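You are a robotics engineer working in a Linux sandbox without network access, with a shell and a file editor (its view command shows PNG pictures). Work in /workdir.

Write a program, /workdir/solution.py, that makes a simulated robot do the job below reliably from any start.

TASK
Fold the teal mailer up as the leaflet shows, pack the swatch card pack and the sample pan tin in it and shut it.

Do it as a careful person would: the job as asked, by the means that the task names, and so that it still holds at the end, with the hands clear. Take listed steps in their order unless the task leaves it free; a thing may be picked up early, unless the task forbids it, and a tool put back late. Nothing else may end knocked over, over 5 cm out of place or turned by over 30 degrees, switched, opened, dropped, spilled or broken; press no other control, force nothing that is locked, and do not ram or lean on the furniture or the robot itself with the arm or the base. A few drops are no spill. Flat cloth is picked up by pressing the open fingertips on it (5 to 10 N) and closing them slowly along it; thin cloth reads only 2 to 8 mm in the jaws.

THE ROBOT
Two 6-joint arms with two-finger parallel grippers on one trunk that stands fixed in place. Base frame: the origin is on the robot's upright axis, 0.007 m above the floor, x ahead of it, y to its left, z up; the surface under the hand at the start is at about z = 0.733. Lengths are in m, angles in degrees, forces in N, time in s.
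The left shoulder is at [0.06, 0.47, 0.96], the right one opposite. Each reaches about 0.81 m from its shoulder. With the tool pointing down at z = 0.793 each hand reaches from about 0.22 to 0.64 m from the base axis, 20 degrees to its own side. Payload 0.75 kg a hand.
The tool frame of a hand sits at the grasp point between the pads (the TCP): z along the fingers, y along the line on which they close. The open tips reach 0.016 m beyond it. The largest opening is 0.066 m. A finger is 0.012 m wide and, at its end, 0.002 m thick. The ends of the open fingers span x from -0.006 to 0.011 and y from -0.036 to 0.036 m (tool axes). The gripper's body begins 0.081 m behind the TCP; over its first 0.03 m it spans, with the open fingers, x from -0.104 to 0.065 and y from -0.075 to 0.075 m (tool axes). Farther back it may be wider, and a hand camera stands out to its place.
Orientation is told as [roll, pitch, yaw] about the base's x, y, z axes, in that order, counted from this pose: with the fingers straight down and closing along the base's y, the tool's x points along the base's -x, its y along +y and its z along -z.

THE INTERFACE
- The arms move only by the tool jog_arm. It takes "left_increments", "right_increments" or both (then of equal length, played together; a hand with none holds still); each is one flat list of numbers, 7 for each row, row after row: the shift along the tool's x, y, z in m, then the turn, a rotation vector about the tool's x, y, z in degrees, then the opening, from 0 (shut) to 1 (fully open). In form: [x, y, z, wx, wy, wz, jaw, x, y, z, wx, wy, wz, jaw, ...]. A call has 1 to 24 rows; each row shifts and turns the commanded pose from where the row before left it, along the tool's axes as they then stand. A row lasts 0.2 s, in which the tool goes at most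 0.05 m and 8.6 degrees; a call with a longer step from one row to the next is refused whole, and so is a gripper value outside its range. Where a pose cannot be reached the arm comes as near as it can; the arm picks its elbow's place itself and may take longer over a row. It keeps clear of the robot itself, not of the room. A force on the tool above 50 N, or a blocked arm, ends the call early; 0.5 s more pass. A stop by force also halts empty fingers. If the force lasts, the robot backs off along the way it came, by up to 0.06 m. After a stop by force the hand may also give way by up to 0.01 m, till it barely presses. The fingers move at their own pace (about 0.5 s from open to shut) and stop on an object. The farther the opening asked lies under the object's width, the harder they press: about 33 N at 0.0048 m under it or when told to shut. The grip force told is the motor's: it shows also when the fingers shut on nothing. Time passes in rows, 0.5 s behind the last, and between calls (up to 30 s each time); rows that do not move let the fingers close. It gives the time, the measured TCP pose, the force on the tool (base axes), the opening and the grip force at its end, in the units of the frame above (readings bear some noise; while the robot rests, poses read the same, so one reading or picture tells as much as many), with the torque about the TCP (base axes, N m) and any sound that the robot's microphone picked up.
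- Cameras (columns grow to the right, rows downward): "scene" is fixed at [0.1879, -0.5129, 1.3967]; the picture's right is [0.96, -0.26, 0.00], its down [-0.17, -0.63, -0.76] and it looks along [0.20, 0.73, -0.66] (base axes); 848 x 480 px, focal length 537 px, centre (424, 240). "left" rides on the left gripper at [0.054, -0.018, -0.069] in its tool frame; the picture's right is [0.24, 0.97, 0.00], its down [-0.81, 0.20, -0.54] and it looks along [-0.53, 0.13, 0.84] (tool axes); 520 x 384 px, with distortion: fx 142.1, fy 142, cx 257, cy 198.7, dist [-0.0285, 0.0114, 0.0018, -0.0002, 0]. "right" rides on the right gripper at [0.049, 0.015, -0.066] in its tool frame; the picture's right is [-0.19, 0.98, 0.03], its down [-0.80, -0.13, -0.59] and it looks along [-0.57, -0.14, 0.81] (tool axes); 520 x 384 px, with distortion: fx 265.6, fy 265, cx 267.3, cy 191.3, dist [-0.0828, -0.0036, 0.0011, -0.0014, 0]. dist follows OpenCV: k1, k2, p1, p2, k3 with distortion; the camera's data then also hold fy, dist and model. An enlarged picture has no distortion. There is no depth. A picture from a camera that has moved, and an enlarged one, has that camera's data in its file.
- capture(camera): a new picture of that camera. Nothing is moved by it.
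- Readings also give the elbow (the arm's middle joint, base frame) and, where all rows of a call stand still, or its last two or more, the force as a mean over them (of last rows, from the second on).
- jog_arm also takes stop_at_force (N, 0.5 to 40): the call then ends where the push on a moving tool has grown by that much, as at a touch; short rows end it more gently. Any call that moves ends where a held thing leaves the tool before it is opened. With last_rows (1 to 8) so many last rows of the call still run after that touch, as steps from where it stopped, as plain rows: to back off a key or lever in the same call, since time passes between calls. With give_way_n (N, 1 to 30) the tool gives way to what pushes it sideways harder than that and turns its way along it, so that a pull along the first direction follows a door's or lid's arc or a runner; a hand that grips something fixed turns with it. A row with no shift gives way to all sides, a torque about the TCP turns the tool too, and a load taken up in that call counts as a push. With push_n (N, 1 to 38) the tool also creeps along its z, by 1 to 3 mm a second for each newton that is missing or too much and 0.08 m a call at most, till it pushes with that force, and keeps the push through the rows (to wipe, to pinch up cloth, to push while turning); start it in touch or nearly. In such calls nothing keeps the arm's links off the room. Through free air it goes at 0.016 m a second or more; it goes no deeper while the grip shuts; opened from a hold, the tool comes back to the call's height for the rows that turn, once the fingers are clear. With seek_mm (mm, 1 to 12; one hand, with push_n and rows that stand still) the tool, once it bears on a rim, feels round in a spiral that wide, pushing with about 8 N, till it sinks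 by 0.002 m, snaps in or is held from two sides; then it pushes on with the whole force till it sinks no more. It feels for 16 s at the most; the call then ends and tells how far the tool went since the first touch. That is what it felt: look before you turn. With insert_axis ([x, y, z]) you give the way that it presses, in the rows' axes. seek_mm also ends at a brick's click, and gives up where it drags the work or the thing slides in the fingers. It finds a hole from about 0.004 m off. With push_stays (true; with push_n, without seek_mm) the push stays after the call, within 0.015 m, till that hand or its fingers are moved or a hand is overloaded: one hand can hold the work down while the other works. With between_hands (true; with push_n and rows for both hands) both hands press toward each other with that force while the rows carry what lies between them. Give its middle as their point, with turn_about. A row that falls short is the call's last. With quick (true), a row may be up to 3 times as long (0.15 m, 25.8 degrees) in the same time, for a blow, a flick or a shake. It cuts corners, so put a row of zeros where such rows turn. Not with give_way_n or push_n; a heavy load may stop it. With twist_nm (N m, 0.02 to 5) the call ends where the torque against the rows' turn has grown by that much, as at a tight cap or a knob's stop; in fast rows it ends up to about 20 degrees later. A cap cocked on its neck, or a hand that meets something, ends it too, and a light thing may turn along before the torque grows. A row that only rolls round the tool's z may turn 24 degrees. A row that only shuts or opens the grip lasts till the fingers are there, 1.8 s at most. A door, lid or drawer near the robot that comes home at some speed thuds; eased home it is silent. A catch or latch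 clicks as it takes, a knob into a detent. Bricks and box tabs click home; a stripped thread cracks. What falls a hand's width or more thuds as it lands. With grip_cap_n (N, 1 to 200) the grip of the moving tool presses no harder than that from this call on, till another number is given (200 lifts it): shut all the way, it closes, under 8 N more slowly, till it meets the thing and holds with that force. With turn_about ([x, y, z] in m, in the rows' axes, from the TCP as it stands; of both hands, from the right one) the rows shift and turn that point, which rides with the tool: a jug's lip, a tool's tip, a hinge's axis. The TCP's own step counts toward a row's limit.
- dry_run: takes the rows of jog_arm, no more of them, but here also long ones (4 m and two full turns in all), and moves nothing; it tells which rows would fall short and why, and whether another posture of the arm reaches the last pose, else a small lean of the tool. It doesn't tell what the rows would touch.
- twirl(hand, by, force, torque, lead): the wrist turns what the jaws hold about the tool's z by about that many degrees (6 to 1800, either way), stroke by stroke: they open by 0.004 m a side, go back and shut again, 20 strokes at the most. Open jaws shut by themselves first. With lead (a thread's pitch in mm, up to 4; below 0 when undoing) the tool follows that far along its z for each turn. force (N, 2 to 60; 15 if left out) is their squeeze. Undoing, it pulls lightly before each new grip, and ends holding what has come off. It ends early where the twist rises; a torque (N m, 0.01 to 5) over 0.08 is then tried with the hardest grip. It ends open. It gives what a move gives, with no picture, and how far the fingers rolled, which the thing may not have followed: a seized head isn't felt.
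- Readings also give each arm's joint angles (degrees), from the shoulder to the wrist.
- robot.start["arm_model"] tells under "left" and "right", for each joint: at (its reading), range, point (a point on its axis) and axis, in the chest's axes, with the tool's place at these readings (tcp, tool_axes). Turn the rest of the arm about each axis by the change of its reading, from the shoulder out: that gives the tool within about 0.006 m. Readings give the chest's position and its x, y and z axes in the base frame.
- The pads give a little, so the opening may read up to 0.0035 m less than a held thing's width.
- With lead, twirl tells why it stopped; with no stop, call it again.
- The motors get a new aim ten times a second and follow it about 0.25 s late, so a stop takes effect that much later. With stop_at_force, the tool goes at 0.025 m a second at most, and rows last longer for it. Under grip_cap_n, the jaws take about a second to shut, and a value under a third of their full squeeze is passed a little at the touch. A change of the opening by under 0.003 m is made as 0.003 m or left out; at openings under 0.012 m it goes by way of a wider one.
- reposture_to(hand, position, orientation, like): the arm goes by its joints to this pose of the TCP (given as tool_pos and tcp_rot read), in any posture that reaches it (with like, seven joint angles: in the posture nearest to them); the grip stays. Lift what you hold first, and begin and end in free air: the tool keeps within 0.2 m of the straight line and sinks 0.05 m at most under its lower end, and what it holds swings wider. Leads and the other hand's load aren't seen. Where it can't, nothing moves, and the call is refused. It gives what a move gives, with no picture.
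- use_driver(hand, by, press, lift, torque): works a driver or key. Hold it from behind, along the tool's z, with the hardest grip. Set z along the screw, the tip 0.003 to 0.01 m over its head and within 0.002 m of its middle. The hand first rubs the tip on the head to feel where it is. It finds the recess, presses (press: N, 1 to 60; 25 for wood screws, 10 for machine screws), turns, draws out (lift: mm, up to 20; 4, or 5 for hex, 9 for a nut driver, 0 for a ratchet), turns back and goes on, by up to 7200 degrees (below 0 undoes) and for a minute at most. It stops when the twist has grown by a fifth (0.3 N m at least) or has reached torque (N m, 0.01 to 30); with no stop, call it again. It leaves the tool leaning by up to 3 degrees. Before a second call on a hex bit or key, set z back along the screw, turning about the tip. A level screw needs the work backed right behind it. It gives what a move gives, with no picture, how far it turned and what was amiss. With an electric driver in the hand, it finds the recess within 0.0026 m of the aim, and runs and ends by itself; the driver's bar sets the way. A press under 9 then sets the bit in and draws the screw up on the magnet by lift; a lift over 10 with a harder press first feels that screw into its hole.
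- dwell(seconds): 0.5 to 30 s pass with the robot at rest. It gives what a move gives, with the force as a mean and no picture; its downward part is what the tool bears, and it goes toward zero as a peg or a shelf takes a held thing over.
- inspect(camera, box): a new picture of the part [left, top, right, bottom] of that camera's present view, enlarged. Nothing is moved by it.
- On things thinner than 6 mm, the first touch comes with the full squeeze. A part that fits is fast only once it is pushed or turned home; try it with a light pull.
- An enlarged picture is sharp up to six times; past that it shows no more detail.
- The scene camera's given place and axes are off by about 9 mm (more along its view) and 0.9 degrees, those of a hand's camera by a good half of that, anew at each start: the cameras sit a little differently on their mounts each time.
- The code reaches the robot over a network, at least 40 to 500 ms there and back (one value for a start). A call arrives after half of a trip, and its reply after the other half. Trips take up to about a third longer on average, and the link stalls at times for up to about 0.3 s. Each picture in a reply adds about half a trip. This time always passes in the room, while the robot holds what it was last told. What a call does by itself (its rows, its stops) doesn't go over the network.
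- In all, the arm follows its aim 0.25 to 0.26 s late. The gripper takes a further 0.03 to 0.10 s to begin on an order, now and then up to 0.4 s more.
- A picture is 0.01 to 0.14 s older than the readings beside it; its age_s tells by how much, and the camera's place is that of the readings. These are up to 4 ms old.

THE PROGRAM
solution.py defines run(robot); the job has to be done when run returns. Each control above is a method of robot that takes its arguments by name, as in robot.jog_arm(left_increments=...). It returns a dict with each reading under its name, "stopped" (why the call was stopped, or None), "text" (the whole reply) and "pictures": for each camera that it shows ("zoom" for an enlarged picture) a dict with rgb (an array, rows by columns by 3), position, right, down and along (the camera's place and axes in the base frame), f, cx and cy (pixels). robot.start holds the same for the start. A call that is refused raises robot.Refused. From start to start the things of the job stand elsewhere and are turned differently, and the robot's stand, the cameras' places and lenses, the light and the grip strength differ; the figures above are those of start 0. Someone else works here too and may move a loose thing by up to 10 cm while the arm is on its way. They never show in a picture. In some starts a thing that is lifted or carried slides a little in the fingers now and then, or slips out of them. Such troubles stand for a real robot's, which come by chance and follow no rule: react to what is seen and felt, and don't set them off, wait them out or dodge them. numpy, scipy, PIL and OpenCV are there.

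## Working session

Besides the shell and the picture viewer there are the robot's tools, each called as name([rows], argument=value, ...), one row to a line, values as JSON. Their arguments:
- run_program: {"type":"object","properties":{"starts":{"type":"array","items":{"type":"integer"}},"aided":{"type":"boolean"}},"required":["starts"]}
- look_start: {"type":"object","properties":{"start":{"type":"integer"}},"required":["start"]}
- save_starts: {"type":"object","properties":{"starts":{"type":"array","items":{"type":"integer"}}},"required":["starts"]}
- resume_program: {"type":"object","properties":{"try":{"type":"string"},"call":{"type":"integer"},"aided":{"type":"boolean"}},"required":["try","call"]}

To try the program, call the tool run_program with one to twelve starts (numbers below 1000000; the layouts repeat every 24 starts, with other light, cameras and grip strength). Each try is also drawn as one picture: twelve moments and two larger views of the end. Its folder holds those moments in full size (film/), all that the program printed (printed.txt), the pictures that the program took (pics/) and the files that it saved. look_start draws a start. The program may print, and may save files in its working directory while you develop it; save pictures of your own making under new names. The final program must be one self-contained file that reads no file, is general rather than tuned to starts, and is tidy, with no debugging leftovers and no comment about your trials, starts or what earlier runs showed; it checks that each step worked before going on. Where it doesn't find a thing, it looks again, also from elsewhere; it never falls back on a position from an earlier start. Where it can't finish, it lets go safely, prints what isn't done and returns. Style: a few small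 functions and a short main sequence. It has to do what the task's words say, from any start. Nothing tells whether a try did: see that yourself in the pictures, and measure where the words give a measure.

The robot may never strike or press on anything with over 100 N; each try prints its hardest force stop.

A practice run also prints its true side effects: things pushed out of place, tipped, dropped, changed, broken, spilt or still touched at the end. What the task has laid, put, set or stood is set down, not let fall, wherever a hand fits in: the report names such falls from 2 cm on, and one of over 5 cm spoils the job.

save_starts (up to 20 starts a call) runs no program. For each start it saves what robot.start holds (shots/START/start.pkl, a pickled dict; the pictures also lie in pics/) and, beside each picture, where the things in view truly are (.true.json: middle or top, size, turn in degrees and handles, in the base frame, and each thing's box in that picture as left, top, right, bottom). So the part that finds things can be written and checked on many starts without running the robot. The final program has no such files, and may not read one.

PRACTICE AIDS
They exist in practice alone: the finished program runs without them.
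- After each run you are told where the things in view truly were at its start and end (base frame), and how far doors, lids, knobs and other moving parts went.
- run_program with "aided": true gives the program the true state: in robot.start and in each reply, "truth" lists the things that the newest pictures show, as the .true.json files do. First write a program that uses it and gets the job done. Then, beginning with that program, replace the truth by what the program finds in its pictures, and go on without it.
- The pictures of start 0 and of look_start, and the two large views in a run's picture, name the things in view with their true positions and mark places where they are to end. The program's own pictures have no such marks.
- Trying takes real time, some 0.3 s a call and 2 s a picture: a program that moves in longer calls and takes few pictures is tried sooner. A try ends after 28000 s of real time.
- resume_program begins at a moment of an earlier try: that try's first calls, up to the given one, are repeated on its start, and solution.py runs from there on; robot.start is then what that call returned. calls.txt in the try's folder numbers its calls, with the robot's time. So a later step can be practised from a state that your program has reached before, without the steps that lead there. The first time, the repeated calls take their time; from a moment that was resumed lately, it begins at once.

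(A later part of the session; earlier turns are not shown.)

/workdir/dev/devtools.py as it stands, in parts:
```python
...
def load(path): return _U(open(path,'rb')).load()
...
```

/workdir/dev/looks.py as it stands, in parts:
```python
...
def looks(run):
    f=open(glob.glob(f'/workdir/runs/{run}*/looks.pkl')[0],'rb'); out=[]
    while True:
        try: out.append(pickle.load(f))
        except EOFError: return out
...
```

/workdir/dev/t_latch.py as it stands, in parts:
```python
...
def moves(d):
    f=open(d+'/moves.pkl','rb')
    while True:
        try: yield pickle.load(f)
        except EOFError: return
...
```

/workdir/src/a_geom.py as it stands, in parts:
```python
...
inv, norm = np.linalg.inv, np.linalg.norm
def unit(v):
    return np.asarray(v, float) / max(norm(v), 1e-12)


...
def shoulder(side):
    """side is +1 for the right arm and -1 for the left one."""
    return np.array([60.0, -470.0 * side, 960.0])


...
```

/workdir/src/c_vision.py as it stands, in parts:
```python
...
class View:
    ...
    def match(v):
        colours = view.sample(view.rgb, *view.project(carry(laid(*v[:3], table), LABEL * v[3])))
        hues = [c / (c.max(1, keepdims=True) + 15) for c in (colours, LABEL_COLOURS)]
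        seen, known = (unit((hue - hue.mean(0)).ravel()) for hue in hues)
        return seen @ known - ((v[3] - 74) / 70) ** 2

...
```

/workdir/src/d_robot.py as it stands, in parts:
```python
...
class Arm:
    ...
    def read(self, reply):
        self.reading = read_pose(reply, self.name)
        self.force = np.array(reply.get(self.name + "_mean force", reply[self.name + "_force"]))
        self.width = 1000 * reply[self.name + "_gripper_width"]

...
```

```bash
cd /workdir; for s in 4 5 17 120 123 128 130 131 133 135 139 142; do echo -n "== $s "; sed -n '/CK crease_lid/,/CK shut/p' runs/073_start$s/steps.txt | grep -o 'tuck=[0-9]*\|[RL]w[a-z]*=[0-9]*' | tr '\n' ' '; echo; done
```

```text
== 4 tuck=62 Rwin=89 Lwin=89 
== 5 tuck=62 Rwin=89 Lwin=89 
== 17 tuck=63 Rwin=89 Lwin=89 
== 120 tuck=64 Rwin=89 Lwin=89 
== 123 tuck=63 Rwin=90 Lwin=90 
== 128 tuck=64 Rwin=89 Lwin=90 
== 130 tuck=63 Rwin=90 Lwin=89 
== 131 tuck=62 Rwin=89 Lwin=89 
== 133 tuck=63 Rwin=89 Lwin=90 
== 135 tuck=62 Rwin=89 Lwin=90 
== 139 tuck=62 Rwin=88 Lwin=90 
== 142 tuck=62 Rwin=90 Lwin=91 
```

```bash
cd /workdir; cat dev/devtools.py | head -150; cat dev/tail.py
```

```text
import pickle, os, time, json
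np.set_printoptions(precision=1,suppress=True,linewidth=200)
SHORT={'front wall':'front','back wall':'back','lid':'lid','tuck flap':'tuck'}
for _n,_s in(('right',1),('left',-1)):
    for _a,_b in(('front ear','front ear'),('back ear','back ear'),('lid wing','wing'),('outer wall','outer'),('wall top','top'),('inner wall','inner')): SHORT[_n+' '+_a]=(_b,_s)
def nm(k): return k if isinstance(k,str) else ('R' if k[1]>0 else 'L')+{'front ear':'fe','back ear':'be'}.get(k[0],k[0][:3])
class Spy:
    def __init__(s,robot):
        s._r=robot; s.start=robot.start; s.Refused=robot.Refused; s.truth={}; s.n=0; s.t=0; s.fresh=set(); s._note(robot.start)
    def _note(s,r):
        s.t=r.get('t',s.t)
        if r.get('truth'):
            s.fresh=set()
            for t in r['truth']:
                k=t['name'].replace('teal mailer ',''); k=SHORT.get(k,k); s.truth[k]=t; s.fresh.add(k)
    def __getattr__(s,name):
        def f(**k):
            if s.n==BUDGET and not MOCK: s.n+=1; raise RuntimeError('budget')
            r=getattr(s._r,name)(**k); s.n+=1; s._note(r)
            if name=='jog_arm':
                x=[l for l in r['text'].split('\n') if not l.startswith(('left_','right_','chest','t:')) and 'allow' not in l and 'stops so far' not in l]
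                if x:
                    if 'left the tool' not in x[0]: step_note('  !!',s.n,' | '.join(x).replace('approached as far as the arm can','').replace('(1 is at the shoulder)','')[:170])
            return r
        return f
    def angles(s): return ' '.join(f"{nm(k)}={t['now']:.0f}{'' if k in s.fresh else '?'}" for k,t in sorted(s.truth.items(),key=lambda a:nm(a[0])) if 'now' in t and abs(t['now'])>.5)
    def changes(s):
        old=s.__dict__.setdefault('shown',{}); out=[]
        for k,t in sorted(s.truth.items(),key=lambda a:nm(a[0])):
            if 'now' in t and abs(t['now']-old.get(k,0))>1.2: old[k]=t['now']; out.append(f"{nm(k)}={t['now']:.0f}")
        return ' '.join(out)
    def box(s):
        t=s.truth['teal mailer']; return pose(1000*np.array(t['centre'])-1.5*Z,rot(t['yaw']*Z))
class _P(pickle.Pickler):
    def persistent_id(s,o): return o.__name__ if isinstance(o,type) and globals().get(o.__name__) is o and o.__module__==__name__ else None
class _U(pickle.Unpickler):
    def persistent_load(s,n): return globals()[n]
def dump(o,path):
    with open(path,'wb') as f: _P(f).dump(o)
def load(path): return _U(open(path,'rb')).load()
def checkpoint(name,spy,rig,**kw):
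    rig.move({s:a.aim for s,a in rig.arms.items()})
    r=rig.robot; rig.robot=None
    dump((rig,spy.n,spy.truth,kw),name+'.ck'); rig.robot=r
    step_note('CK',name,spy.n,f't{spy.t:.0f}')
def restore(path,spy):
    rig,spy.n,truth,kw=load('/workdir/runs/'+path+'.ck'); rig.robot=spy; spy.truth={**truth,**spy.truth}
    if type(spy._r).__name__=='Mock': spy._r.mock(rig)
    st=spy.start; first=pickle.load(open('/workdir/shots/%s/start.pkl'%path.split('/')[0].split('start')[1],'rb')); spy.start=first
    new=Rig(spy); spy.start=st
    for a,b in((rig,new),(rig.arms[1],new.arms[1]),(rig.arms[-1],new.arms[-1])):
        for k,v in b.__dict__.items(): a.__dict__.setdefault(k,v)
    return rig,kw
VERBOSE=False; BUDGET=1150
class Lab:
    def __init__(s,robot,ck=None):
        global TRACE
        s.spy=Spy(robot); s.state=None; s.t0=time.time()
        if ck: s.rig,kw=restore(ck,s.spy); s.__dict__.update(kw)
        else: s.rig=Rig(s.spy); s.B=survey(s.rig)
        s.aided=bool(s.spy.truth)
        if not hasattr(s,'T2W'): s.T2W=s.B@inv(s.spy.box()) if s.aided else None
        s.job=Job(s.rig,s.B); s.job.__dict__.update(s.state or {}); TRACE=s
    def true(s):
        if MOCK or not s.aided: return s.job.frame,dict(s.job.angles)
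        return s.T2W@s.spy.box(),{**s.job.angles,**{k:t['now'] for k,t in s.spy.truth.items() if 'now' in t}}
    def item(s,name):
        t=s.spy.truth[name]; l,w,h=1000*np.array(t['size']); return s.T2W@pose(1000*np.array(t['centre'])-h/2*Z,rot((t['yaw']-90)*Z)),(w,l,h)
    def sync(s):
        B,A=s.true(); B[2,3]=s.job.frame[2,3]; s.job.frame=B; s.job.angles=A
    def zoom(s,p=(0,20,50),size=330):
        v=View(s.spy.start['pictures']['scene']) if 'scene' in s.spy.start.get('pictures',{}) else s.rig.look_from_scene()
        v.pose=v.told@nudge(s.rig.scene_error); P=carry(s.job.frame,[p]); uv=v.project(P)[0][0]; r=size/2*537/norm(P[0]-v.pose[:3,3])
        s.spy.inspect(camera='scene',box=[int(x) for x in(*np.maximum(uv-[r*1.33,r],0),*np.minimum(uv+[r*1.33,r],v.size))])
    def ck(s,name): checkpoint(name,s.spy,s.rig,B=s.job.frame,T2W=s.T2W,state={k:v for k,v in s.job.__dict__.items() if k!='rig'})
    def stages(s,first=None,last=None):
        names=[f.__name__ for f in STAGES]
        for f in STAGES[names.index(first) if first else 0:names.index(last)+1 if last else None]:
            s.ck(f.__name__); f(s.job)
        s.zoom()
TRACE=None; TIP={1:(2.6,0,16),-1:(2.6,0,16)}
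_play=Rig.play
def who(n=1):
    import traceback
    return [f'{f.name}:{f.lineno}' for f in traceback.extract_stack() if callable(globals().get(f.name)) and f.name[0]!='_' and f.name not in('who','insist','holding')][-n]
def _traced(rig,paths,**o):
    L=TRACE
    if L: before=L.true(); hands={h:(a.aim,a.jaw) for h,a in rig.arms.items()}
    ok=None
    try: _play(rig,paths,**o)
    except Trouble as e: ok=e
    if L:
        pickle.dump((f'{L.spy.n} {who()}',paths,hands,before,L.true()),open('moves.pkl','ab'))
        B=L.job.frame; D=inv(B)@L.true()[0]; i=lambda v:' '.join(f'{x:.0f}' for x in v); out=f'{L.spy.n}'
        w=who().split(':')[0]
        if w!=L.__dict__.get('last'): out+=' ['+w+']'; L.last=w
        for h in paths:
            a=rig.arms[h]; f=lambda T:carry(inv(B)@T,TIP[h])
            out+=f" {'RL'[h<0]}({i(f(a.aim))}) e({i(f(a.now())-f(a.aim))}) F({i(a.force@B[:3,:3])}) w{a.width:.0f}"
        if L.aided: out+=f" box({i(D[:3,3])} y{rotvec(D[:3,:3])[2]:.0f} t{L.spy.truth['teal mailer']['tilt']}) "+L.spy.changes()
        print(re.sub(r'-0([ )])',r'0\1',out),*re.findall(r'heard: \w+',rig.reply['text']),file=open('log.txt','a'))
    if ok: raise ok
_fit=fit_mailer; FITS=[]
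def fit_mailer(view,frame,angles,doubts):
    if MOCK: return frame,angles,1
    r=_fit(view,frame,angles,doubts)
    if TRACE: FITS.append((*r,frame,dict(angles),doubts))
    return r
_loc=Job.locate
def _locate(job,view,*a,**k):
    L=TRACE; FITS.clear(); ok=_loc(job,view,*a,**k)
    if FITS:
        F,A,q,frame,angles,doubts=max(FITS,key=lambda r:r[2])
        B,T=L.true(); D=place_of(inv(B)@F)
        pickle.dump(dict(n=L.spy.n,views=[(view.lens,view.pose,view.side)],prior=(frame,dict(angles)),loose=doubts,true=(B,T),hands={h:(a.now(),a.width) for h,a in L.rig.arms.items()}),open('looks.pkl','ab'))
        old=L.__dict__.setdefault('told',{}); out=[]
        for k in A:
            if abs(T[k]-old.get(k,0))>2.5 or abs(A[k]-T[k])>4 and k in doubts: out.append(f'{nm(k)}={T[k]:.0f}'+f'({A[k]-T[k]:+.0f})'*int(abs(A[k]-T[k])>2.5)); old[k]=T[k]
        step_note(L.spy.n,who(2).split(':')[0],'RL'[view.side<0],'q'+'/'.join(f'{100*r[2]:.0f}' for r in FITS),*(['d',D.round().astype(int)] if abs(D).max()>1.5 else []),*out)
    return ok
Job.locate=_locate
_ov=Rig.overview
def _overview(rig,table,sides,offset):
    V=_ov(rig,table,sides,offset); L=TRACE
    if L and not MOCK:
        pickle.dump(dict(n=L.spy.n,views=[(v.lens,v.pose,v.side) for v in V],frame=L.job.frame,angles=dict(L.job.angles),true=L.true(),items=[L.item(n) for n in('swatch card pack','sample pan tin') if n in L.spy.truth]),open('over.pkl','ab'))
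    return V
Rig.overview=_overview
_lr=Job.look_round
def _look_round(job,*a,**k):
    V=_lr(job,*a,**k); L=TRACE; i=lambda T:place_of(T).round().astype(int)
    if L: step_note(L.spy.n,who(2).split(':')[0],'round',i(job.frame),'err',i(inv(L.true()[0])@job.frame),*[f'{i(t.pose)}{100*t.match:.0f}' for t in job.items])
    return V
Job.look_round=_look_round
_fh=free_hands
def free_hands(job):
    step_note(TRACE.spy.n,'free_hands',LAST[0]); _fh(job)
LAST=['']
def _ti(s,m): LAST[0]=str(m)[:60]+' @'+' '.join(who(k) for k in(2,1)); Exception.__init__(s,m)
Trouble.__init__=_ti
def step_note(*a):
    t=re.sub(r'\[ ','[',re.sub(' +',' ',' '.join(map(str,a)))); print(t,file=open('steps.txt','a')); note(t)
Rig.play=_traced
def note(*a): print('#',*a,file=open('log.txt','a'))
MOCK=False

_run=run
def run(robot):
    try: _run(robot); step_note('END',TRACE.spy.n,f't{TRACE.spy.t:.0f} real{time.time()-TRACE.t0:.0f}')
    except Exception as e:
        import traceback; step_note('TROUBLE',type(e).__name__,str(e)[:90],*[f'{f.name}:{f.lineno}' for f in traceback.extract_tb(e.__traceback__)[2:9]])
        if MOCK: raise
        if TRACE: TRACE.zoom()
```

```bash
cd /workdir; head -30 runs/073_start139/steps.txt | cut -c1-150; ./lx 073 139 90 101 160; ./lx 073 139 144 153 160; cat src/k_place.py
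```

```text
CK fold_walls 36 t102
49 set_out round [336 -176 -93] err [1 2 0] [349 -454 47]90 [498 110 -45]86
79 set_out round [335 -176 -93] err [1 1 0] [349 -454 47]90 [605 268 -91]85
83 set_out R q92
 !! 97 stopped in row 9 (right hand): the force on the tool passed its limit at 59 N (the readings are from after the stop); the commanded pose is now
97 free_hands stopped in row 9 (right hand): the force on the tool passed @drag:1446 slide:1428
116 fold_walls round [343 -166 -95] err [0 3 0] [349 -454 47]90 [605 268 -91]85
119 fold_walls L q92 Rinn=-0(+5)
133 set_out round [342 -165 -95] err [0 2 0] [349 -454 47]90 [605 268 -91]85
137 set_out R q85
 !! 150 stopped in row 9 (right hand): the force on the tool passed its limit at 53 N (the readings are from after the stop); the commanded pose is no
150 free_hands stopped in row 9 (right hand): the force on the tool passed @drag:1446 slide:1428
169 fold_walls round [346 -156 -97] err [-1 1 -1] [349 -454 47]90 [605 265 -89]86
172 fold_walls L q90 Rtop=-0(-5) Rinn=-0(+8)
186 set_out round [346 -157 -96] err [1 1 -1] [349 -454 47]90 [605 268 -91]85
190 set_out R q88
227 set_out round [382 -15 -90] err [1 3 -1] [349 -454 47]90 [605 268 -91]85
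237 work L q90 d [0 2 0]
256 start_wall L q90 Lbe=28
271 work L q86 back=40
289 set_out round [384 -10 -89] err [2 2 -1] [349 -454 47]90 [605 265 -89]85
299 work L q84 d [0 2 0]
318 start_wall L q86 d [1 2 0] Lfe=16
332 work L q86 front=33 Lfe=30
350 work L q85 d [0 2 0] front=84 Lfe=-3
369 work L q87 back=83 Lbe=-4
379 work L q87 back=69 Lbe=82
389 work L q89 front=71 Lfe=83
CK fold_sides 395 t1137
397 work L q89 d [0 2 0]
90 R(69 0 -2) e(-2 2 5) F(1 -2 17) w0 box(-2 2 0 y0 t0) 
91 R(77 0 14) e(1 0 0) F(-5 4 -5) w0 box(1 0 0 y1 t0) 
92 R(77 0 6) e(2 -1 0) F(1 0 3) w0 box(1 0 0 y1 t0) 
93 R(77 0 6) e(-1 0 1) F(-1 2 3) w0 box(1 0 0 y1 t0) 
94 R(77 0 6) e(1 0 -1) F(-1 1 2) w0 box(1 0 0 y1 t0) 
95 R(77 0 6) e(-1 1 0) F(-2 1 4) w0 box(1 0 0 y1 t0) 
96 R(77 0 -2) e(0 1 2) F(5 -6 18) w0 box(1 0 0 y1 t0) 
97 [slide] R(65 5 1) e(0 0 0) F(-8 5 3) w0 box(-12 6 0 y-2 t0) 
98 [free_hands] R(65 5 1) e(0 0 0) F(-4 1 7) w0 box(-12 6 0 y-2 t0) 
99 R(62 7 101) e(1 1 -2) F(1 0 -5) w0 box(-10 5 0 y-2 t0) 
101 R(226 -26 259) e(4 0 -1) F(-3 6 1) w66 box(-10 5 0 y-2 t0) 
144 R(77 0 6) e(3 -1 -1) F(-1 -1 3) w0 box(1 0 0 y0 t0) 
145 R(77 0 6) e(-4 1 1) F(-2 1 4) w0 box(1 0 0 y0 t0) 
146 R(77 0 6) e(2 0 0) F(-2 2 3) w0 box(1 0 0 y0 t0) 
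147 R(77 0 6) e(2 1 1) F(-2 1 3) w0 box(1 0 0 y0 t0) 
148 R(77 0 6) e(0 -1 0) F(-1 1 3) w0 box(1 0 0 y0 t0) 
149 R(77 0 -2) e(2 -2 3) F(4 -6 13) w0 box(2 0 0 y1 t0) 
150 [slide] R(67 4 1) e(0 0 0) F(-6 4 4) w0 box(-10 5 0 y-1 t0) 
151 [free_hands] R(67 4 1) e(0 0 0) F(-2 0 8) w0 box(-10 5 0 y-1 t0) 
152 R(64 6 101) e(1 0 -2) F(0 -1 -5) w0 box(-9 4 0 y-1 t0) 
# ---------------------------------------------------------------- making room and bringing the mailer to hand

WORKPLACE = (378, -20, -91), (388, 8, -89)  # between these x, y and yaw both hands reach all of the mailer
PIVOT = pose([0, 45, 0])
OPEN_BOX = {name: 90 for name in PANELS if name not in ("lid", "tuck", ("wing", 1), ("wing", -1))}
LOW_HANDS = np.vstack([plane_grid(np.arange(*xs, 6), np.arange(*ys, 6), 0).reshape(-1, 3) for xs, ys in (
    ((-276, 128), (-140, 152)), ((-345, 346), (-24, 25)), ((140, 179), (122, 181)))])  # where they pass low while folding
HANDY = (abs(TABLE_GRID[..., 0] - 450) < 170) & (abs(norm(abs(TABLE_GRID[..., :2]) - shoulder(-1)[:2], axis=2) - 420) < 160)


def route(start, middle, goal):
    """Poses that shift the mailer's pivot to a spot, turn it there and shift it on to its goal."""
    first, last = place_of(start @ PIVOT), place_of(goal @ PIVOT)
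    last[2] = first[2] + wrap(last[2] - first[2])
    keys = np.array([first, [*middle, first[2]], [*middle, last[2]], last])
    steps = [v for a, b in zip(keys, keys[1:]) for v in np.linspace(a, b, int(norm((b - a) / [10, 10, 3]) + 0.9), endpoint=False)]
    return np.array([laid(*v, start[2, 3]) for v in steps + [last]]) @ inv(PIVOT)


def plan(job, top):
    """The mailer's way to the place of work, as far as the leaflet allows; that place; and [(thing, spot)] to move first."""
    def weigh(work, path):
        swept = np.vstack([carry(T, rim) for T in path])
        away = distance_to(np.vstack([swept, carry(work, LOW_HANDS)]))
        cost = len(path) + 8 * max(16 - leaflet[cells(swept)].min(), 0) + 8 * max(70 - inland[cells((path @ PIVOT)[:, :3, 3])].min(), 0)
        moves = []
        for item, other in (job.items, job.items[::-1]):
            if away[cells(carry(item.pose, 1.2 * item.length * LABEL))].min() < 8 or hemmed(item, work):
                spots = TABLE_GRID[HANDY & (away > 60) & (inland > 48) & (distance_to(other.pose[None, :3, 3]) > 110)]
                efforts = norm(spots[:, :2] - item.pose[:2, 3], axis=1) / 10 + np.maximum(80 - inland[cells(spots)], 0) / 3
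                cost += 15 + efforts.min(initial=1000)
                moves += [(item, spots[efforts.argmin()])] if len(spots) else []
        return cost, path, work, moves

    def hemmed(item, work):
        return best_clasp(item.pose, cloud(work, OPEN_BOX))[0] < 4 < best_clasp(item.pose, cloud(work, {}))[0]

    inland, leaflet = distance_to(~top), distance_to(~top & (TABLE_GRID[..., 0] > 520))
    rim = cloud(np.eye(4), job.angles)
    rim, options = rim[rim[:, 2] < 30], []
    for y in {np.clip(job.frame[1, 3], -20, 20), -15, 15}:
        work = laid(385 if inland[cells(np.array([330, y]))] > 45 else 398, y, -90, job.frame[2, 3])
        goal = max((pose(-back * X) @ work for back in range(0, 86, 5)), key=lambda T: min(leaflet[cells(carry(T, rim))].min(), 16))
        middles = [*product(range(310, 421, 22), range(-160, 161, 40)), *((T @ PIVOT)[:2, 3] for T in (job.frame, goal))]
        options += [weigh(work, route(job.frame, middle, goal)) for middle in middles]
    return min(options, key=lambda option: option[0])[1:]


def move_aside(job, item, spot, work):
    if s := pick(job, item):
        options = [laid(*spot[:2], yaw, job.frame[2, 3]) @ CLASP for yaw in range(0, 360, 15)]
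        T = max(options, key=lambda T: room(s, T, cloud(work, OPEN_BOX)))
        job.rig.travel(s, pose(42 * Z) @ T, 0)
        if holds_item(job, s):
            set_down(job, s, T, 60 * Z)


def probe(job, s, T):
    """Presses the shut fingertips down at a pose on the mailer. Gives the height at which they stop."""
    job.rig.move({s: job.frame @ pose(14 * Z) @ T}, {s: 0})
    job.rig.settle(s, job.frame @ pose(7 * Z) @ T)
    job.rig.move({s: [job.frame @ pose(-1.5 * Z) @ T] * 2}, step=2)
    return job.hand(s)[2, 3]


def enter_slot(job, s, T):
    """Feels about a pose on the mailer till the shut fingertips sink into the slot there. Gives their pose in it, or None."""
    beside = probe(job, s, pose(-8 * X) @ T)
    if any(probe(job, s, pose(dx * X) @ T) < beside - 1.5 for dx in (0.3, -1.2, 1.8, 0.3, -2.7, 3.3, -4.2, 4.8)):
        return pose((beside - 3.6 - T[2, 3]) * Z) @ T


def near(A, B, mm, degrees):
    return (abs(place_of(inv(A) @ B)) < [mm, mm, degrees]).all()


def reached(s, held, frames):
    return list(takewhile(lambda frame: slack(s, frame @ held) > 0, frames))


def slide(job, s, T, frames):
    """Takes the mailer through poses by the fingertips in its slot, making up for their play as the pictures show it."""
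    rig, held = job.rig, T
    for part in (*np.array_split(frames, 1 + len(frames) // 8), *[frames[-1:]] * 6):
        if not (part := reached(s, held, part)) or near(job.frame, frames[-1], 3, 1.2):
            break
        rig.move({s: [frame @ held for frame in part]}, step=6, turn=3)
        job.frame = track_mailer([rig.look_from_scene(), rig.look(s)], part[-1], job.angles)
        held = inv(job.frame) @ rig.arms[s].aim
        if norm((held - T)[:3, 3]) > 16:
            return
    rig.move({s: job.frame @ T}, step=3, turn=3)


def drag(job, path):
    """Slides the mailer along a path by a slot of its base, as far as one arm reaches."""
    rig = job.rig
    slots = [(s, tip([76.75 * x, 0, -0.5], tool(-Z, e * X))) for s, x, e in product((1, -1), repeat=3)]
    s, T = max(slots, key=lambda slot: len(reached(*slot, path)) + min(slack(slot[0], frame @ slot[1]) for frame in path) / 1000)
    if not (frames := reached(s, T, path)):
        raise Trouble("the mailer lies out of reach")
    rig.travel(s, in_reach(s, job.frame @ pose(120 * Z) @ T), OPEN, parked(s))
    if job.locate(rig.look(s)) and norm((job.frame - path[0])[:2, 3]) < 15:
        if (held := enter_slot(job, s, T)) is not None:
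            slide(job, s, held, frames)
        job.shift(s, 60 * Z, step=6)


def set_out(job):
    """Brings the mailer to where both hands can work on it, with the things to pack out of the way."""
    for attempt in range(14):
        views = look_for_items(job)
        covered = (panel_at(carry(inv(job.frame), TABLE_GRID)) > 0) | (distance_to(np.array([item.pose[:3, 3] for item in job.items])) < 40)
        path, work, moves = plan(job, table_top(views, job.frame[2, 3], covered))
        if moves:
            move_aside(job, *moves[0], work)
        elif not near(path[-1], job.frame, 8 + attempt / 2, 2.5 + attempt / 5):
            drag(job, path)
        else:
            return
    raise Trouble("the mailer couldn't be brought within reach of both hands")
```

```bash
cd /workdir; cat src/d_robot.py
```

```text
# ---------------------------------------------------------------- moving the arms

OPEN = 66.0
SAG = 3.3 * Z  # of an arm that was told to stay where it is
ERROR_SPREAD = np.array([1.5, 1, 1, 3, 2, 3, 2, 2, 2, 0.4, 0.4, 0.4, 5, 5, 5, 1, 1, 1])


def lead(q, way):
    """How far the soft joints must be commanded beyond q against their weight and friction."""
    fore = FOREARM * sin(q[1] + q[2]) + 70 * sin(q[1] + q[2] + q[4])
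    reach = fore + UPPER_ARM[0] * cos(q[1]) + UPPER_ARM[2] * sin(q[1])
    friction = np.array([0.15, 0.57 + 0.00124 * reach, 0.47, 0.14, 0.23, 0.14])
    return friction * way - [0, 0.0027 * reach - 0.62, 0.0008 * fore, 0, 0.2, 0]


class Trouble(Exception):
    """A step can't be done."""


class Arm:
    """One arm: what it was told, where it should be, and how its readings differ from the truth."""

    def __init__(self, name, side, start):
        self.name, self.side = name, side
        self.error = np.zeros(18)  # joint offsets, the foot's pose, the camera's pose
        self.way = np.zeros(6)  # which way each joint last turned
        self.jaw = 1000 * start[name + "_gripper_width"]
        self.read(start)
        self.aim = self.reading
        self.lens = View(start["pictures"][name])
        self.mount = inv(self.reading) @ self.lens.told
        self.command = pose(self.reading[:3, 3] + SAG, DOWN)

    def read(self, reply):
        self.reading = read_pose(reply, self.name)
        self.force = np.array(reply.get(self.name + "_mean force", reply[self.name + "_force"]))
        self.width = 1000 * reply[self.name + "_gripper_width"]

    def foot(self, error):
        return pose(shoulder(self.side)) @ nudge(error[6:12]) @ pose(-shoulder(self.side))

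    def true_pose(self, reading, error):
        return self.foot(error) @ forward(self.side, inverse(self.side, reading) + error[:6])

    def camera_pose(self, view, error):
        return self.true_pose(view.reading, error) @ inv(view.reading) @ view.told @ nudge(error[12:])

    def now(self):
        return self.true_pose(self.reading, self.error)

    def lag(self):
        return norm((self.now() - self.aim)[:3, 3])

    def joints(self, T):
        return inverse(self.side, inv(self.foot(self.error)) @ T) - self.error[:6]

    def row(self, T, jaw):
        """The row that takes the tool to the true pose T, leading each joint by its friction."""
        q = self.joints(T)
        self.way = np.clip(self.way + (q - self.joints(self.aim)) / 0.1, -1, 1)
        step = inv(self.command) @ forward(self.side, q + lead(q, self.way))
        step = blend(np.eye(4), step, 1 / max(1, norm(step[:3, 3]) / 49, norm(rotvec(step[:3, :3])) / 8.5))
        self.command, self.aim, self.jaw = self.command @ step, T, jaw
        return [float(v) for v in (*step[:3, 3] / 1000, *rotvec(step[:3, :3]), np.clip(jaw / OPEN, 0, 1))]

    def restart(self):
        self.command, self.aim, self.way = pose(SAG) @ self.reading, self.now(), np.zeros(6)

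    def trim(self, gain):
        """Takes up a part of what the hand, in free air, is off its aim."""
        now = self.now()
        turn = rot(gain * rotvec(now[:3, :3] @ self.aim[:3, :3].T))
        self.command = pose((self.command + gain * (now - self.aim))[:3, 3], turn @ self.command[:3, :3])


class Rig:
    """Both arms and the cameras."""

    def __init__(self, robot):
        self.robot = robot
        self.arms = {1: Arm("right", 1, robot.start), -1: Arm("left", -1, robot.start)}
        self.scene_error = np.zeros(6)
        self.clicked = False

    def play(self, paths, **options):
        """Runs side -> [(pose, jaw), ...], one entry a row."""
        count, first = max(map(len, paths.values())), 0
        while first < count:
            rows = {self.arms[s].name + "_increments":
                    [v for k in range(first, min(count, first + 24)) for v in self.arms[s].row(*path[min(k, len(path) - 1)])]
                    for s, path in paths.items()}
            self.reply = self.robot.jog_arm(**rows, **options)
            self.clicked |= "click" in self.reply["text"]
            for arm in self.arms.values():
                arm.read(self.reply)
            stop = self.reply["stopped"] or "out of reach" in self.reply["text"] and "a pose was out of reach"
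            if stop:
                paths = {s: paths.get(s, [(arm.aim, arm.jaw)]) for s, arm in self.arms.items()}
                for arm in self.arms.values():
                    arm.restart()
                if "left the tool" not in stop:
                    raise Trouble(stop)
            first += int(re.search(r"row (\d+)", stop)[1]) if stop else 24

    def move(self, goals, jaws=None, step=18.0, turn=5.0, **options):
        """Takes hands through side -> pose or list of poses, in step with each other."""
        jaws = jaws or {}
        goals = {**{s: self.arms[s].aim for s in jaws}, **goals}
        routes = {s: [self.arms[s].aim, *np.reshape(g, (-1, 4, 4))] for s, g in goals.items()}
        paths = {s: [] for s in routes}
        for k in range(1, max(map(len, routes.values()))):
            legs = {s: (r[min(k - 1, len(r) - 1)], r[min(k, len(r) - 1)]) for s, r in routes.items()}
            count = 1 + int(max(max(norm((B - A)[:3, 3]) / step, norm(rotvec(A[:3, :3].T @ B[:3, :3])) / turn)
                                for A, B in legs.values()))
            for s, (A, B) in legs.items():
                paths[s] += [(blend(A, B, (i + 1) / count), jaws.get(s, self.arms[s].jaw)) for i in range(count)]
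        return self.play(paths, **options)

    def travel(self, side, goal, jaw, via=None):
        """Takes a hand through free air by its joints, so that it can turn far without meeting their ends.

        It does most of its rolling at the pose via."""
        arm = self.arms[side]
        stops = [arm.joints(arm.aim), arm.joints(goal)]
        if via is not None:
            middle = arm.joints(via)
            stops[1:1] = [np.r_[middle[:5], np.clip(q[5] + (q[3] - middle[3]) * cos((q[4] + middle[4]) / 2), -165, 165)] for q in stops]
        steps = np.vstack([np.linspace(a, b, 2 + int(abs(b - a).max() / 4))[1:] for a, b in zip(stops, stops[1:])])
        self.move({side: [arm.true_pose(forward(side, q), arm.error) for q in steps] + [goal] * 2}, {side: jaw}, step=25, turn=6.5)
        arm.trim(0.6)

    def settle(self, side, goal, within=1.3):
        """Goes to a pose in free air, and comes at it anew while the soft joints fall short of it."""
        arm = self.arms[side]
        self.move({side: [goal] * 2})
        for gain in (0.8, 0.6, 0.5, 0.4):
            if arm.lag() < within:
                break
            arm.trim(gain)
            short = arm.true_pose(forward(side, arm.joints(goal) - np.copysign(0.25, arm.way)), arm.error)
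            self.move({side: [short, short, blend(short, goal, 0.5), goal, goal]})

    def touch(self, side, goal, depth=0.0):
        """Lowers the hand to goal and up to 12 mm on, till it sinks no more; leaves it aimed depth mm under that touch."""
        arm = self.arms[side]
        self.move({side: goal}, step=4)
        for _ in range(6):
            before = arm.now()[2, 3]
            self.move({side: pose(-2 * Z) @ arm.aim})
            if before - arm.now()[2, 3] < 0.4 and (arm.now() - arm.aim)[2, 3] > 3 and arm.force[2] > 6:
                break
        touched = arm.now()
        self.move({side: pose((touched[2, 3] - depth - arm.aim[2, 3]) * Z) @ arm.aim})
        return touched

    def withdraw(self, side):
        """Lets go of what a hand pinches, draws it back and parks it."""
        arm = self.arms[side]
        with suppress(Trouble):
            self.move({side: [arm.now()] * 3}, {side: min(arm.width + 20, OPEN) if arm.width > 1 else 0}, grip_cap_n=200)
            if arm.aim[2, 3] < 930:
                self.move({side: pose(40 * Z) @ arm.aim @ pose(-60 * Z)}, step=10)
        self.travel(side, parked(side), OPEN)

    def look(self, side, points=()):
        """A picture from a hand's camera, enlarged to these points if any are given."""
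        arm = self.arms[side]
        uv, seen = arm.lens.pixels(carry(inv(arm.now() @ arm.mount @ nudge(arm.error[12:])), np.reshape(points, (-1, 3))))
        if not seen.any():
            view = arm.lens = View(self.robot.capture(camera=arm.name)["pictures"][arm.name])
        else:
            box = [int(v) for v in (*np.maximum(uv[seen].min(0) - 12, 0), *np.minimum(uv[seen].max(0) + 12, arm.lens.size))]
            view = View(self.robot.inspect(camera=arm.name, box=box)["pictures"]["zoom"])
        view.side, view.reading = side, arm.reading
        view.pose = arm.camera_pose(view, arm.error)
        return view

    def look_from_scene(self):
        view = View(self.robot.capture(camera="scene")["pictures"]["scene"])
        view.side, view.pose = 0, view.told @ nudge(self.scene_error)
        return view

    def overview(self, table, sides, offset):
        """Pictures of the whole table from the scene camera and from raised hands, offset mm farther apart."""
        for s in sides:
            self.travel(s, parked(s), OPEN)
        views = [self.look_from_scene()]
        for pitch in (-20, 2, 25):
            self.move({s: [pose([330, -s * (230 + offset), table + 300], rot(pitch * Y) @ DOWN)] * 3 for s in sides}, step=25)
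            views += [self.look(s) for s in sides]
        self.move({s: parked(s) for s in sides}, step=25)
        return views

    def calibrate(self, sightings, blank):
        """Fits the errors of arms and cameras to [(view, pose of the blank in it, covariance)]; gives the blank's pose."""
        floor = np.diag([0.4, 0.4, 0.4, 0.1, 0.1, 0.1]) ** 2
        weights = [np.linalg.cholesky(inv(cov + floor * abs(view.side))).T for view, _, cov in sightings]
        spread = np.r_[100, 100, 15, 20, 9, 9, 15, 0.9, 0.9, 0.9, ERROR_SPREAD, ERROR_SPREAD]

        def unpack(v):
            return blank @ nudge([*v[:3], 0, 0, v[3]]), v[4:10], {1: v[10:28], -1: v[28:]}

        def misfit(v):
            placed, scene_error, errors = unpack(v)
            parts = [v / spread]
            for (view, seen, _), weight in zip(sightings, weights):
                s = view.side
                camera = self.arms[s].camera_pose(view, errors[s]) if s else view.told @ nudge(scene_error)
                off = seen @ inv(placed) @ camera
                parts.append(weight @ np.r_[off[:3, 3], rotvec(off[:3, :3])])
            return np.concatenate(parts)

        first = np.r_[np.zeros(4), self.scene_error, self.arms[1].error, self.arms[-1].error]
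        result = least_squares(misfit, first, x_scale=spread, loss="soft_l1", f_scale=3, max_nfev=15)
        placed, self.scene_error, errors = unpack(result.x)
        for s, arm in self.arms.items():
            q = arm.joints(arm.aim)
            arm.error = errors[s]
            arm.aim = arm.true_pose(forward(s, q), arm.error)
        return placed


def tool(z, y):
    """Orientation with the fingers along z, closing along y as nearly as may be."""
    x = unit(np.cross(y, z))
    return np.c_[x, np.cross(unit(z), x), unit(z)]


@cache
def hand_boxes(jaw):
    """Boxes round the fingers from their tips up, the rail, the cameras and the wrist; and points all over them."""
    boxes = np.array([[(x0, -y, z0), (x1, y, z1)] for x0, x1, y, z0, z1 in (
        (-5, 9, jaw / 2 + 7, 0, 16), (-12, 13, jaw / 2 + 15, -18, 0), (-20, 18, jaw / 2 + 23, -36, -18), (-27, 27, jaw / 2 + 26, -74, -36),
        (-20, 20, 75, -105, -74), (20, 63, 30, -100, -73), (-116, 20, 25, -139, -90), (-35, 35, 35, -220, -135))])
    return boxes, np.array([point for low, high in boxes for point in product(*np.linspace(low, high, 3).T)])


def slack(side, T, jaw=OPEN):
    """How far (mm or degrees) a hand at this pose is from the ends of the joints, the arm's foot and the platform."""
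    q, points = inverse(side, T), carry(T, hand_boxes(jaw)[1])
    return min(67 - q[1], q[2] - 22, 170 - max(abs(q[2:])), q[4] - 10, 122 - q[4],
               norm((points - shoulder(side))[:, :2], axis=1).min() - 95, (points[:, ::2] - [177, 837]).max(1).min())


def parked(side):
    return pose([300, -400 * side, 1010], DOWN)


def in_reach(side, T):
    """The pose, drawn toward the hand's parking place as far as its arm needs."""
    way = (parked(side) - T)[:3, 3] * [1, 1, 0]
    return max((pose(u * way) @ T for u in np.arange(0, 0.8, 0.03)), key=lambda T: min(slack(side, T), 2))


def survey(rig):
    """Finds the flat blank and calibrates both arms and the cameras on it."""
    def sight(view, doubt):
        fit = fit_blank(view, blank, doubt)
        return [(view, *fit)] if fit else []

    views = [View(picture) for picture in rig.robot.start["pictures"].values()]
    for offset in (0, 80, None):
        blank = search_mailer(views, {}, product(range(260, 570, 40), range(-320, 330, 40), range(0, 360, 15)), 742)
        sightings = []
        for s in (1, -1):
            rig.travel(-s, parked(-s), OPEN)
            middle = carry(blank, [0, 40, 0])
            spot = np.array([np.clip(middle[0], 340, 420), -s * max(-s * middle[1], -30), middle[2]])
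            for dx, dy, height, roll, pitch, yaw in ((0, 60, 190, 0, 0, 0), (30, 40, 120, 40, 0, 0), (0, 0, 100, 15, -25, 40),
                                                     (-30, 0, 90, 35, 0, 90), (40, 80, 110, -10, 15, 130), (50, 20, 100, 10, 20, 50)):
                R = rot(s * roll * X) @ rot(pitch * Y) @ rot(s * yaw * Z) @ DOWN
                rig.travel(s, in_reach(s, pose(spot + [dx, -s * dy, 0] - height * R[:, 2], R)), OPEN)
                sightings += sight(rig.look(s), 10)
            rig.travel(s, parked(s), OPEN)
            blank = rig.calibrate(sightings, blank)
        if all(sum(view.side == s for view, *_ in sightings) > 3 for s in (1, -1)):
            return rig.calibrate(sightings + sight(rig.look_from_scene(), 3), blank)
        if offset is None:
            raise Trouble("the flat mailer wasn't found")
        views = rig.overview(742, (1, -1), offset)
```

```bash
cd /workdir; cat dev/env.py | head -20; cat > dev/t_slide2.py <<'E'
exec(open('/workdir/dev/env.py').read())
import glob,pickle,re
rows=[]
for d in sorted(glob.glob('runs/07[123]_start*')):
    log={}
    for l in open(d+'/log.txt'):
        m=re.match(r'(\d+) (?:\[\w+\] )?([RL])\((.*?)\) e\((.*?)\) F\((.*?)\)',l)
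        if m: log[int(m[1])]=[np.array(m[k].split(),float) for k in(3,4,5)]
    f=open(d+'/moves.pkl','rb')
    while 1:
        try: name,paths,hands,b,a=pickle.load(f)
        except EOFError: break
        if 'slide' not in name: continue
        n=int(name.split()[0]); s=list(paths)[0]
        p0=hands[s][0][:3,3]; p1=paths[s][-1][0][:3,3]
        if norm(p1-p0)<25 or n not in log: continue
        r=unit((p1-shoulder(s))*[1,1,0])
        rows.append((unit(p1-p0)@r,norm((p1-shoulder(s))[:2]),log[n][0][2]+log[n][1][2],log[n][2][2],norm(log[n][1][:2]),norm(log[n][2][:2])))
rows=np.array(rows); print(len(rows))
for lo,hi in((-1,-.6),(-.6,-.2),(-.2,.2),(.2,.6),(.6,1.01)):
    r=rows[(rows[:,0]>=lo)&(rows[:,0]<hi)]
    print(lo,len(r),'z',np.percentile(r[:,2],[5,50,95]).round(1),'Fz',np.percentile(r[:,3],[5,50,90,100]).round(),'lag',np.percentile(r[:,4],[50,90,100]).round(),'Fh',np.percentile(r[:,5],[50,90,100]).round())
print(rows[rows[:,3]>14].round(1))
E
python dev/t_slide2.py | head -40; grep -c 'set_out round' runs/073_*/steps.txt | cut -d/ -f2- | tr '\n' ' '
```

```text
import glob
for _f in sorted(glob.glob('/workdir/src/[a-y]_*.py'))+['/workdir/dev/devtools.py','/workdir/dev/coll.py']: exec(compile(open(_f).read(),_f,'exec'))
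B0=pose([385,0,742],rot(-90*Z))
def at(p,R,tip=(2.6,0,16),B=B0): return B@pose(p,R)@pose(-np.array(tip,float))
118
-1 9 z [0. 1. 1.] Fz [0. 0. 1. 1.] lag [2. 3. 4.] Fh [10. 12. 14.]
-0.6 17 z [0. 1. 2.] Fz [-2.  0.  0.  0.] lag [2. 3. 4.] Fh [10. 12. 13.]
-0.2 18 z [0.  0.  2.1] Fz [-3.  2.  5.  7.] lag [2. 4. 6.] Fh [ 9. 13. 14.]
0.2 17 z [0.  1.  2.2] Fz [0. 4. 6. 6.] lag [2. 5. 7.] Fh [11. 14. 15.]
0.6 57 z [0. 1. 2.] Fz [ 1.  4.  8. 17.] lag [ 3.  6. 14.] Fh [11. 17. 28.]
[[  0.7 443.    0.   17.   14.1  27.6]]
073_start120/steps.txt:6 073_start123/steps.txt:5 073_start128/steps.txt:7 073_start130/steps.txt:5 073_start131/steps.txt:6 073_start133/steps.txt:8 073_start135/steps.txt:6 073_start139/steps.txt:6 073_start142/steps.txt:4 073_start17/steps.txt:5 073_start4/steps.txt:7 073_start5/steps.txt:4 
```

```bash
cd /workdir; sed -n '/^def fit_mailer/,/^def [a-z_]*(.*):$/p' src/c_vision.py | head -60; grep -n '^def ' src/c_vision.py src/b_model.py | cut -c1-120; cat dev/t_final.py dev/t_final2.py
```

```text
def fit_mailer(view, frame, angles, doubts):
    """Fits the mailer's place to a picture, and the creases named in doubts, which may be about that many degrees off.

    Gives the frame, the angles and the share of its edges that were found."""
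    spread = np.r_[40, 40, 1, 0.6, 0.6, 15, list(doubts.values())]
    start = inv(view.pose) @ frame
    pixel = norm(start[:3, 3]) / view.lens["f"]

    def bent(v):
        return {**angles, **{name: angles[name] + d for name, d in zip(doubts, v[6:])}}

    def poses(v):
        return stack(start @ nudge(v), bent(v))

    def by_shape(v):
        return coverage(view, fold(poses(v), CORNER_PANELS, CORNERS)) * pixel ** 2 / 30 - 2 * ((v / spread) ** 2).sum()

    def by_edges(v):
        _, shifts, missed = match_edges(view, poses(v), 4)
        return (1 - (shifts / 4) ** 2).sum() - missed / 2 + by_shape(v)

    def refine(v, reaches):
        for reach in reaches:
            (panels, points, uv, across), _, _ = match_edges(view, poses(v), reach)

            def misfit(w):
                off = ((view.pixels(fold(poses(w), panels, points))[0] - uv) * across).sum(1) / (reach / 3)
                return np.r_[0.6 * np.sign(off) * np.sqrt(np.log1p(off ** 2)), w / spread]
            v = least_squares(misfit, v + 1e-3, x_scale=spread, max_nfev=200, method="lm", ftol=1e-3).x
        return v

    free = np.flatnonzero(spread > 10)
    v = climb(by_shape, np.zeros(len(spread)), free, (16, 8, 4, 2, 1))
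    for _ in range(2):
        for k in free[3:]:
            v = max([v] + [np.r_[v[:k], d, v[k + 1:]] for d in np.arange(-25 - angles[list(doubts)[k - 6]], 31, 3)], key=by_edges)
        v = max((refine(np.r_[v[0], v[1] + d, v[2:]], (6, 4, 2)) for d in (-7, 0, 7)), key=by_edges)
    _, shifts, missed = match_edges(view, poses(v), 2)
    return frame @ nudge(v[:6] * [1, 1, 0, 0, 0, 1]), bent(v), len(shifts) / (len(shifts) + missed + 10)



LABEL = plane_grid(np.linspace(-0.27, 0.27, 28), np.linspace(-0.45, 0.45, 46), 0.24).reshape(-1, 3)  # in a thing's lengths
PAINTS = np.array([(240, 240, 235), (70, 150, 215), (85, 85, 220), (243, 230, 95), (243, 185, 95), (235, 90, 120), (238, 85, 70)])
LABEL_COLOURS = PAINTS[np.where(abs(LABEL[:, 0] - 0.12) < 0.12, np.floor(LABEL[:, 1] / 0.146 + 4).astype(int) % 7, 0)]
Item = namedtuple("Item", "match pose length")


def fit_item(view, guesses, table):
src/c_vision.py:60:def plane_grid(xs, ys, z):
src/c_vision.py:65:def match_rim(view, blank, reach):
src/c_vision.py:83:def fit_blank(view, blank, slack):
src/c_vision.py:109:def match_edges(view, poses, reach):
src/c_vision.py:128:def coverage(view, corners):
src/c_vision.py:139:def climb(score, v, free, steps):
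src/c_vision.py:152:def search_mailer(views, angles, guesses, table):
src/c_vision.py:162:def track_mailer(views, frame, angles):
src/c_vision.py:174:def fit_mailer(view, frame, angles, doubts):
src/c_vision.py:222:def fit_item(view, guesses, table):
src/c_vision.py:234:def find_items(views, table):
src/c_vision.py:253:def cells(points):
src/c_vision.py:257:def distance_to(marked):
src/c_vision.py:264:def table_top(views, table, covered):
src/b_model.py:6:def build_panels():
src/b_model.py:37:def panel_poses(angles):
src/b_model.py:46:def inside(outline, points):
src/b_model.py:52:def on_blank(points):
src/b_model.py:56:def rim_samples(outline, pitch):
src/b_model.py:67:def blank_rim():
src/b_model.py:76:def draw_blank():
src/b_model.py:87:def panel_at(points):
src/b_model.py:100:def fold(poses, panels, points):
src/b_model.py:105:def stack(frame, angles):
src/b_model.py:109:def cloud(frame, angles, inset=0):
src/b_model.py:114:def cast(poses, rays):
src/b_model.py:127:def visible_edges(poses):
exec(open('/workdir/dev/env.py').read())
import sys
def recs(p):
    f=open(p,'rb')
    while True:
        try: yield pickle.load(f)
        except EOFError: return
out=[]
for d in sys.argv[1:]:
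    ns=[int(l.split()[0]) for l in open(d+'/steps.txt') if re.search(r' run [RL]',l)]
    out+=[(d,r) for r in recs(d+'/looks.pkl') if r['n'] in ns]
pickle.dump(out,open('dev/final.pkl','wb'))
ims=[cv2.resize(r['views'][0][0]['rgb'],(400,300)) for d,r in out if d.endswith(('1_start7','2_start9','2_start2','2_start6'))]
cv2.imwrite('dev/o.png',np.vstack([np.hstack(ims[:2]),np.hstack(ims[2:])])[...,::-1])
exec(open('/workdir/dev/env.py').read())
for d,r in pickle.load(open('dev/final.pkl','rb')):
    lens,P,side=r['views'][0]; v=View(lens); v.pose=P; F,A=r['prior']; D={**r['loose'],'lid':4,'tuck':4}
    a=_fit(v,F,{**A,'lid':91,'tuck':88},D); b=_fit(v,F,{**A,'lid':65,'tuck':75},{**D,'lid':20,'tuck':20})
    print(d[5:],*['q%.2f lid %.0f tuck %.0f |'%(x[2],x[1]['lid'],x[1]['tuck']) for x in(a,b)])
```

```bash
cd /workdir; cat > /tmp/v.py <<'E'
exec(open('/workdir/dev/env.py').read())
import pickle
ims=[]
for s,n in((139,789),(135,791),(142,679)):
    f=open(f'runs/073_start{s}/looks.pkl','rb')
    while 1:
        try: d=pickle.load(f)
        except EOFError: break
        if d['n']==n: im=d['views'][0][0]['rgb']; ims.append(cv2.resize(np.asarray(im),(440,int(440*im.shape[0]/im.shape[1]))))
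h=max(i.shape[0] for i in ims)
cv2.imwrite('/tmp/fin.png',np.hstack([np.pad(i,((0,h-i.shape[0]),(0,0),(0,0))) for i in ims])[...,::-1])
E
python /tmp/v.py
```

```text
(no output)
```

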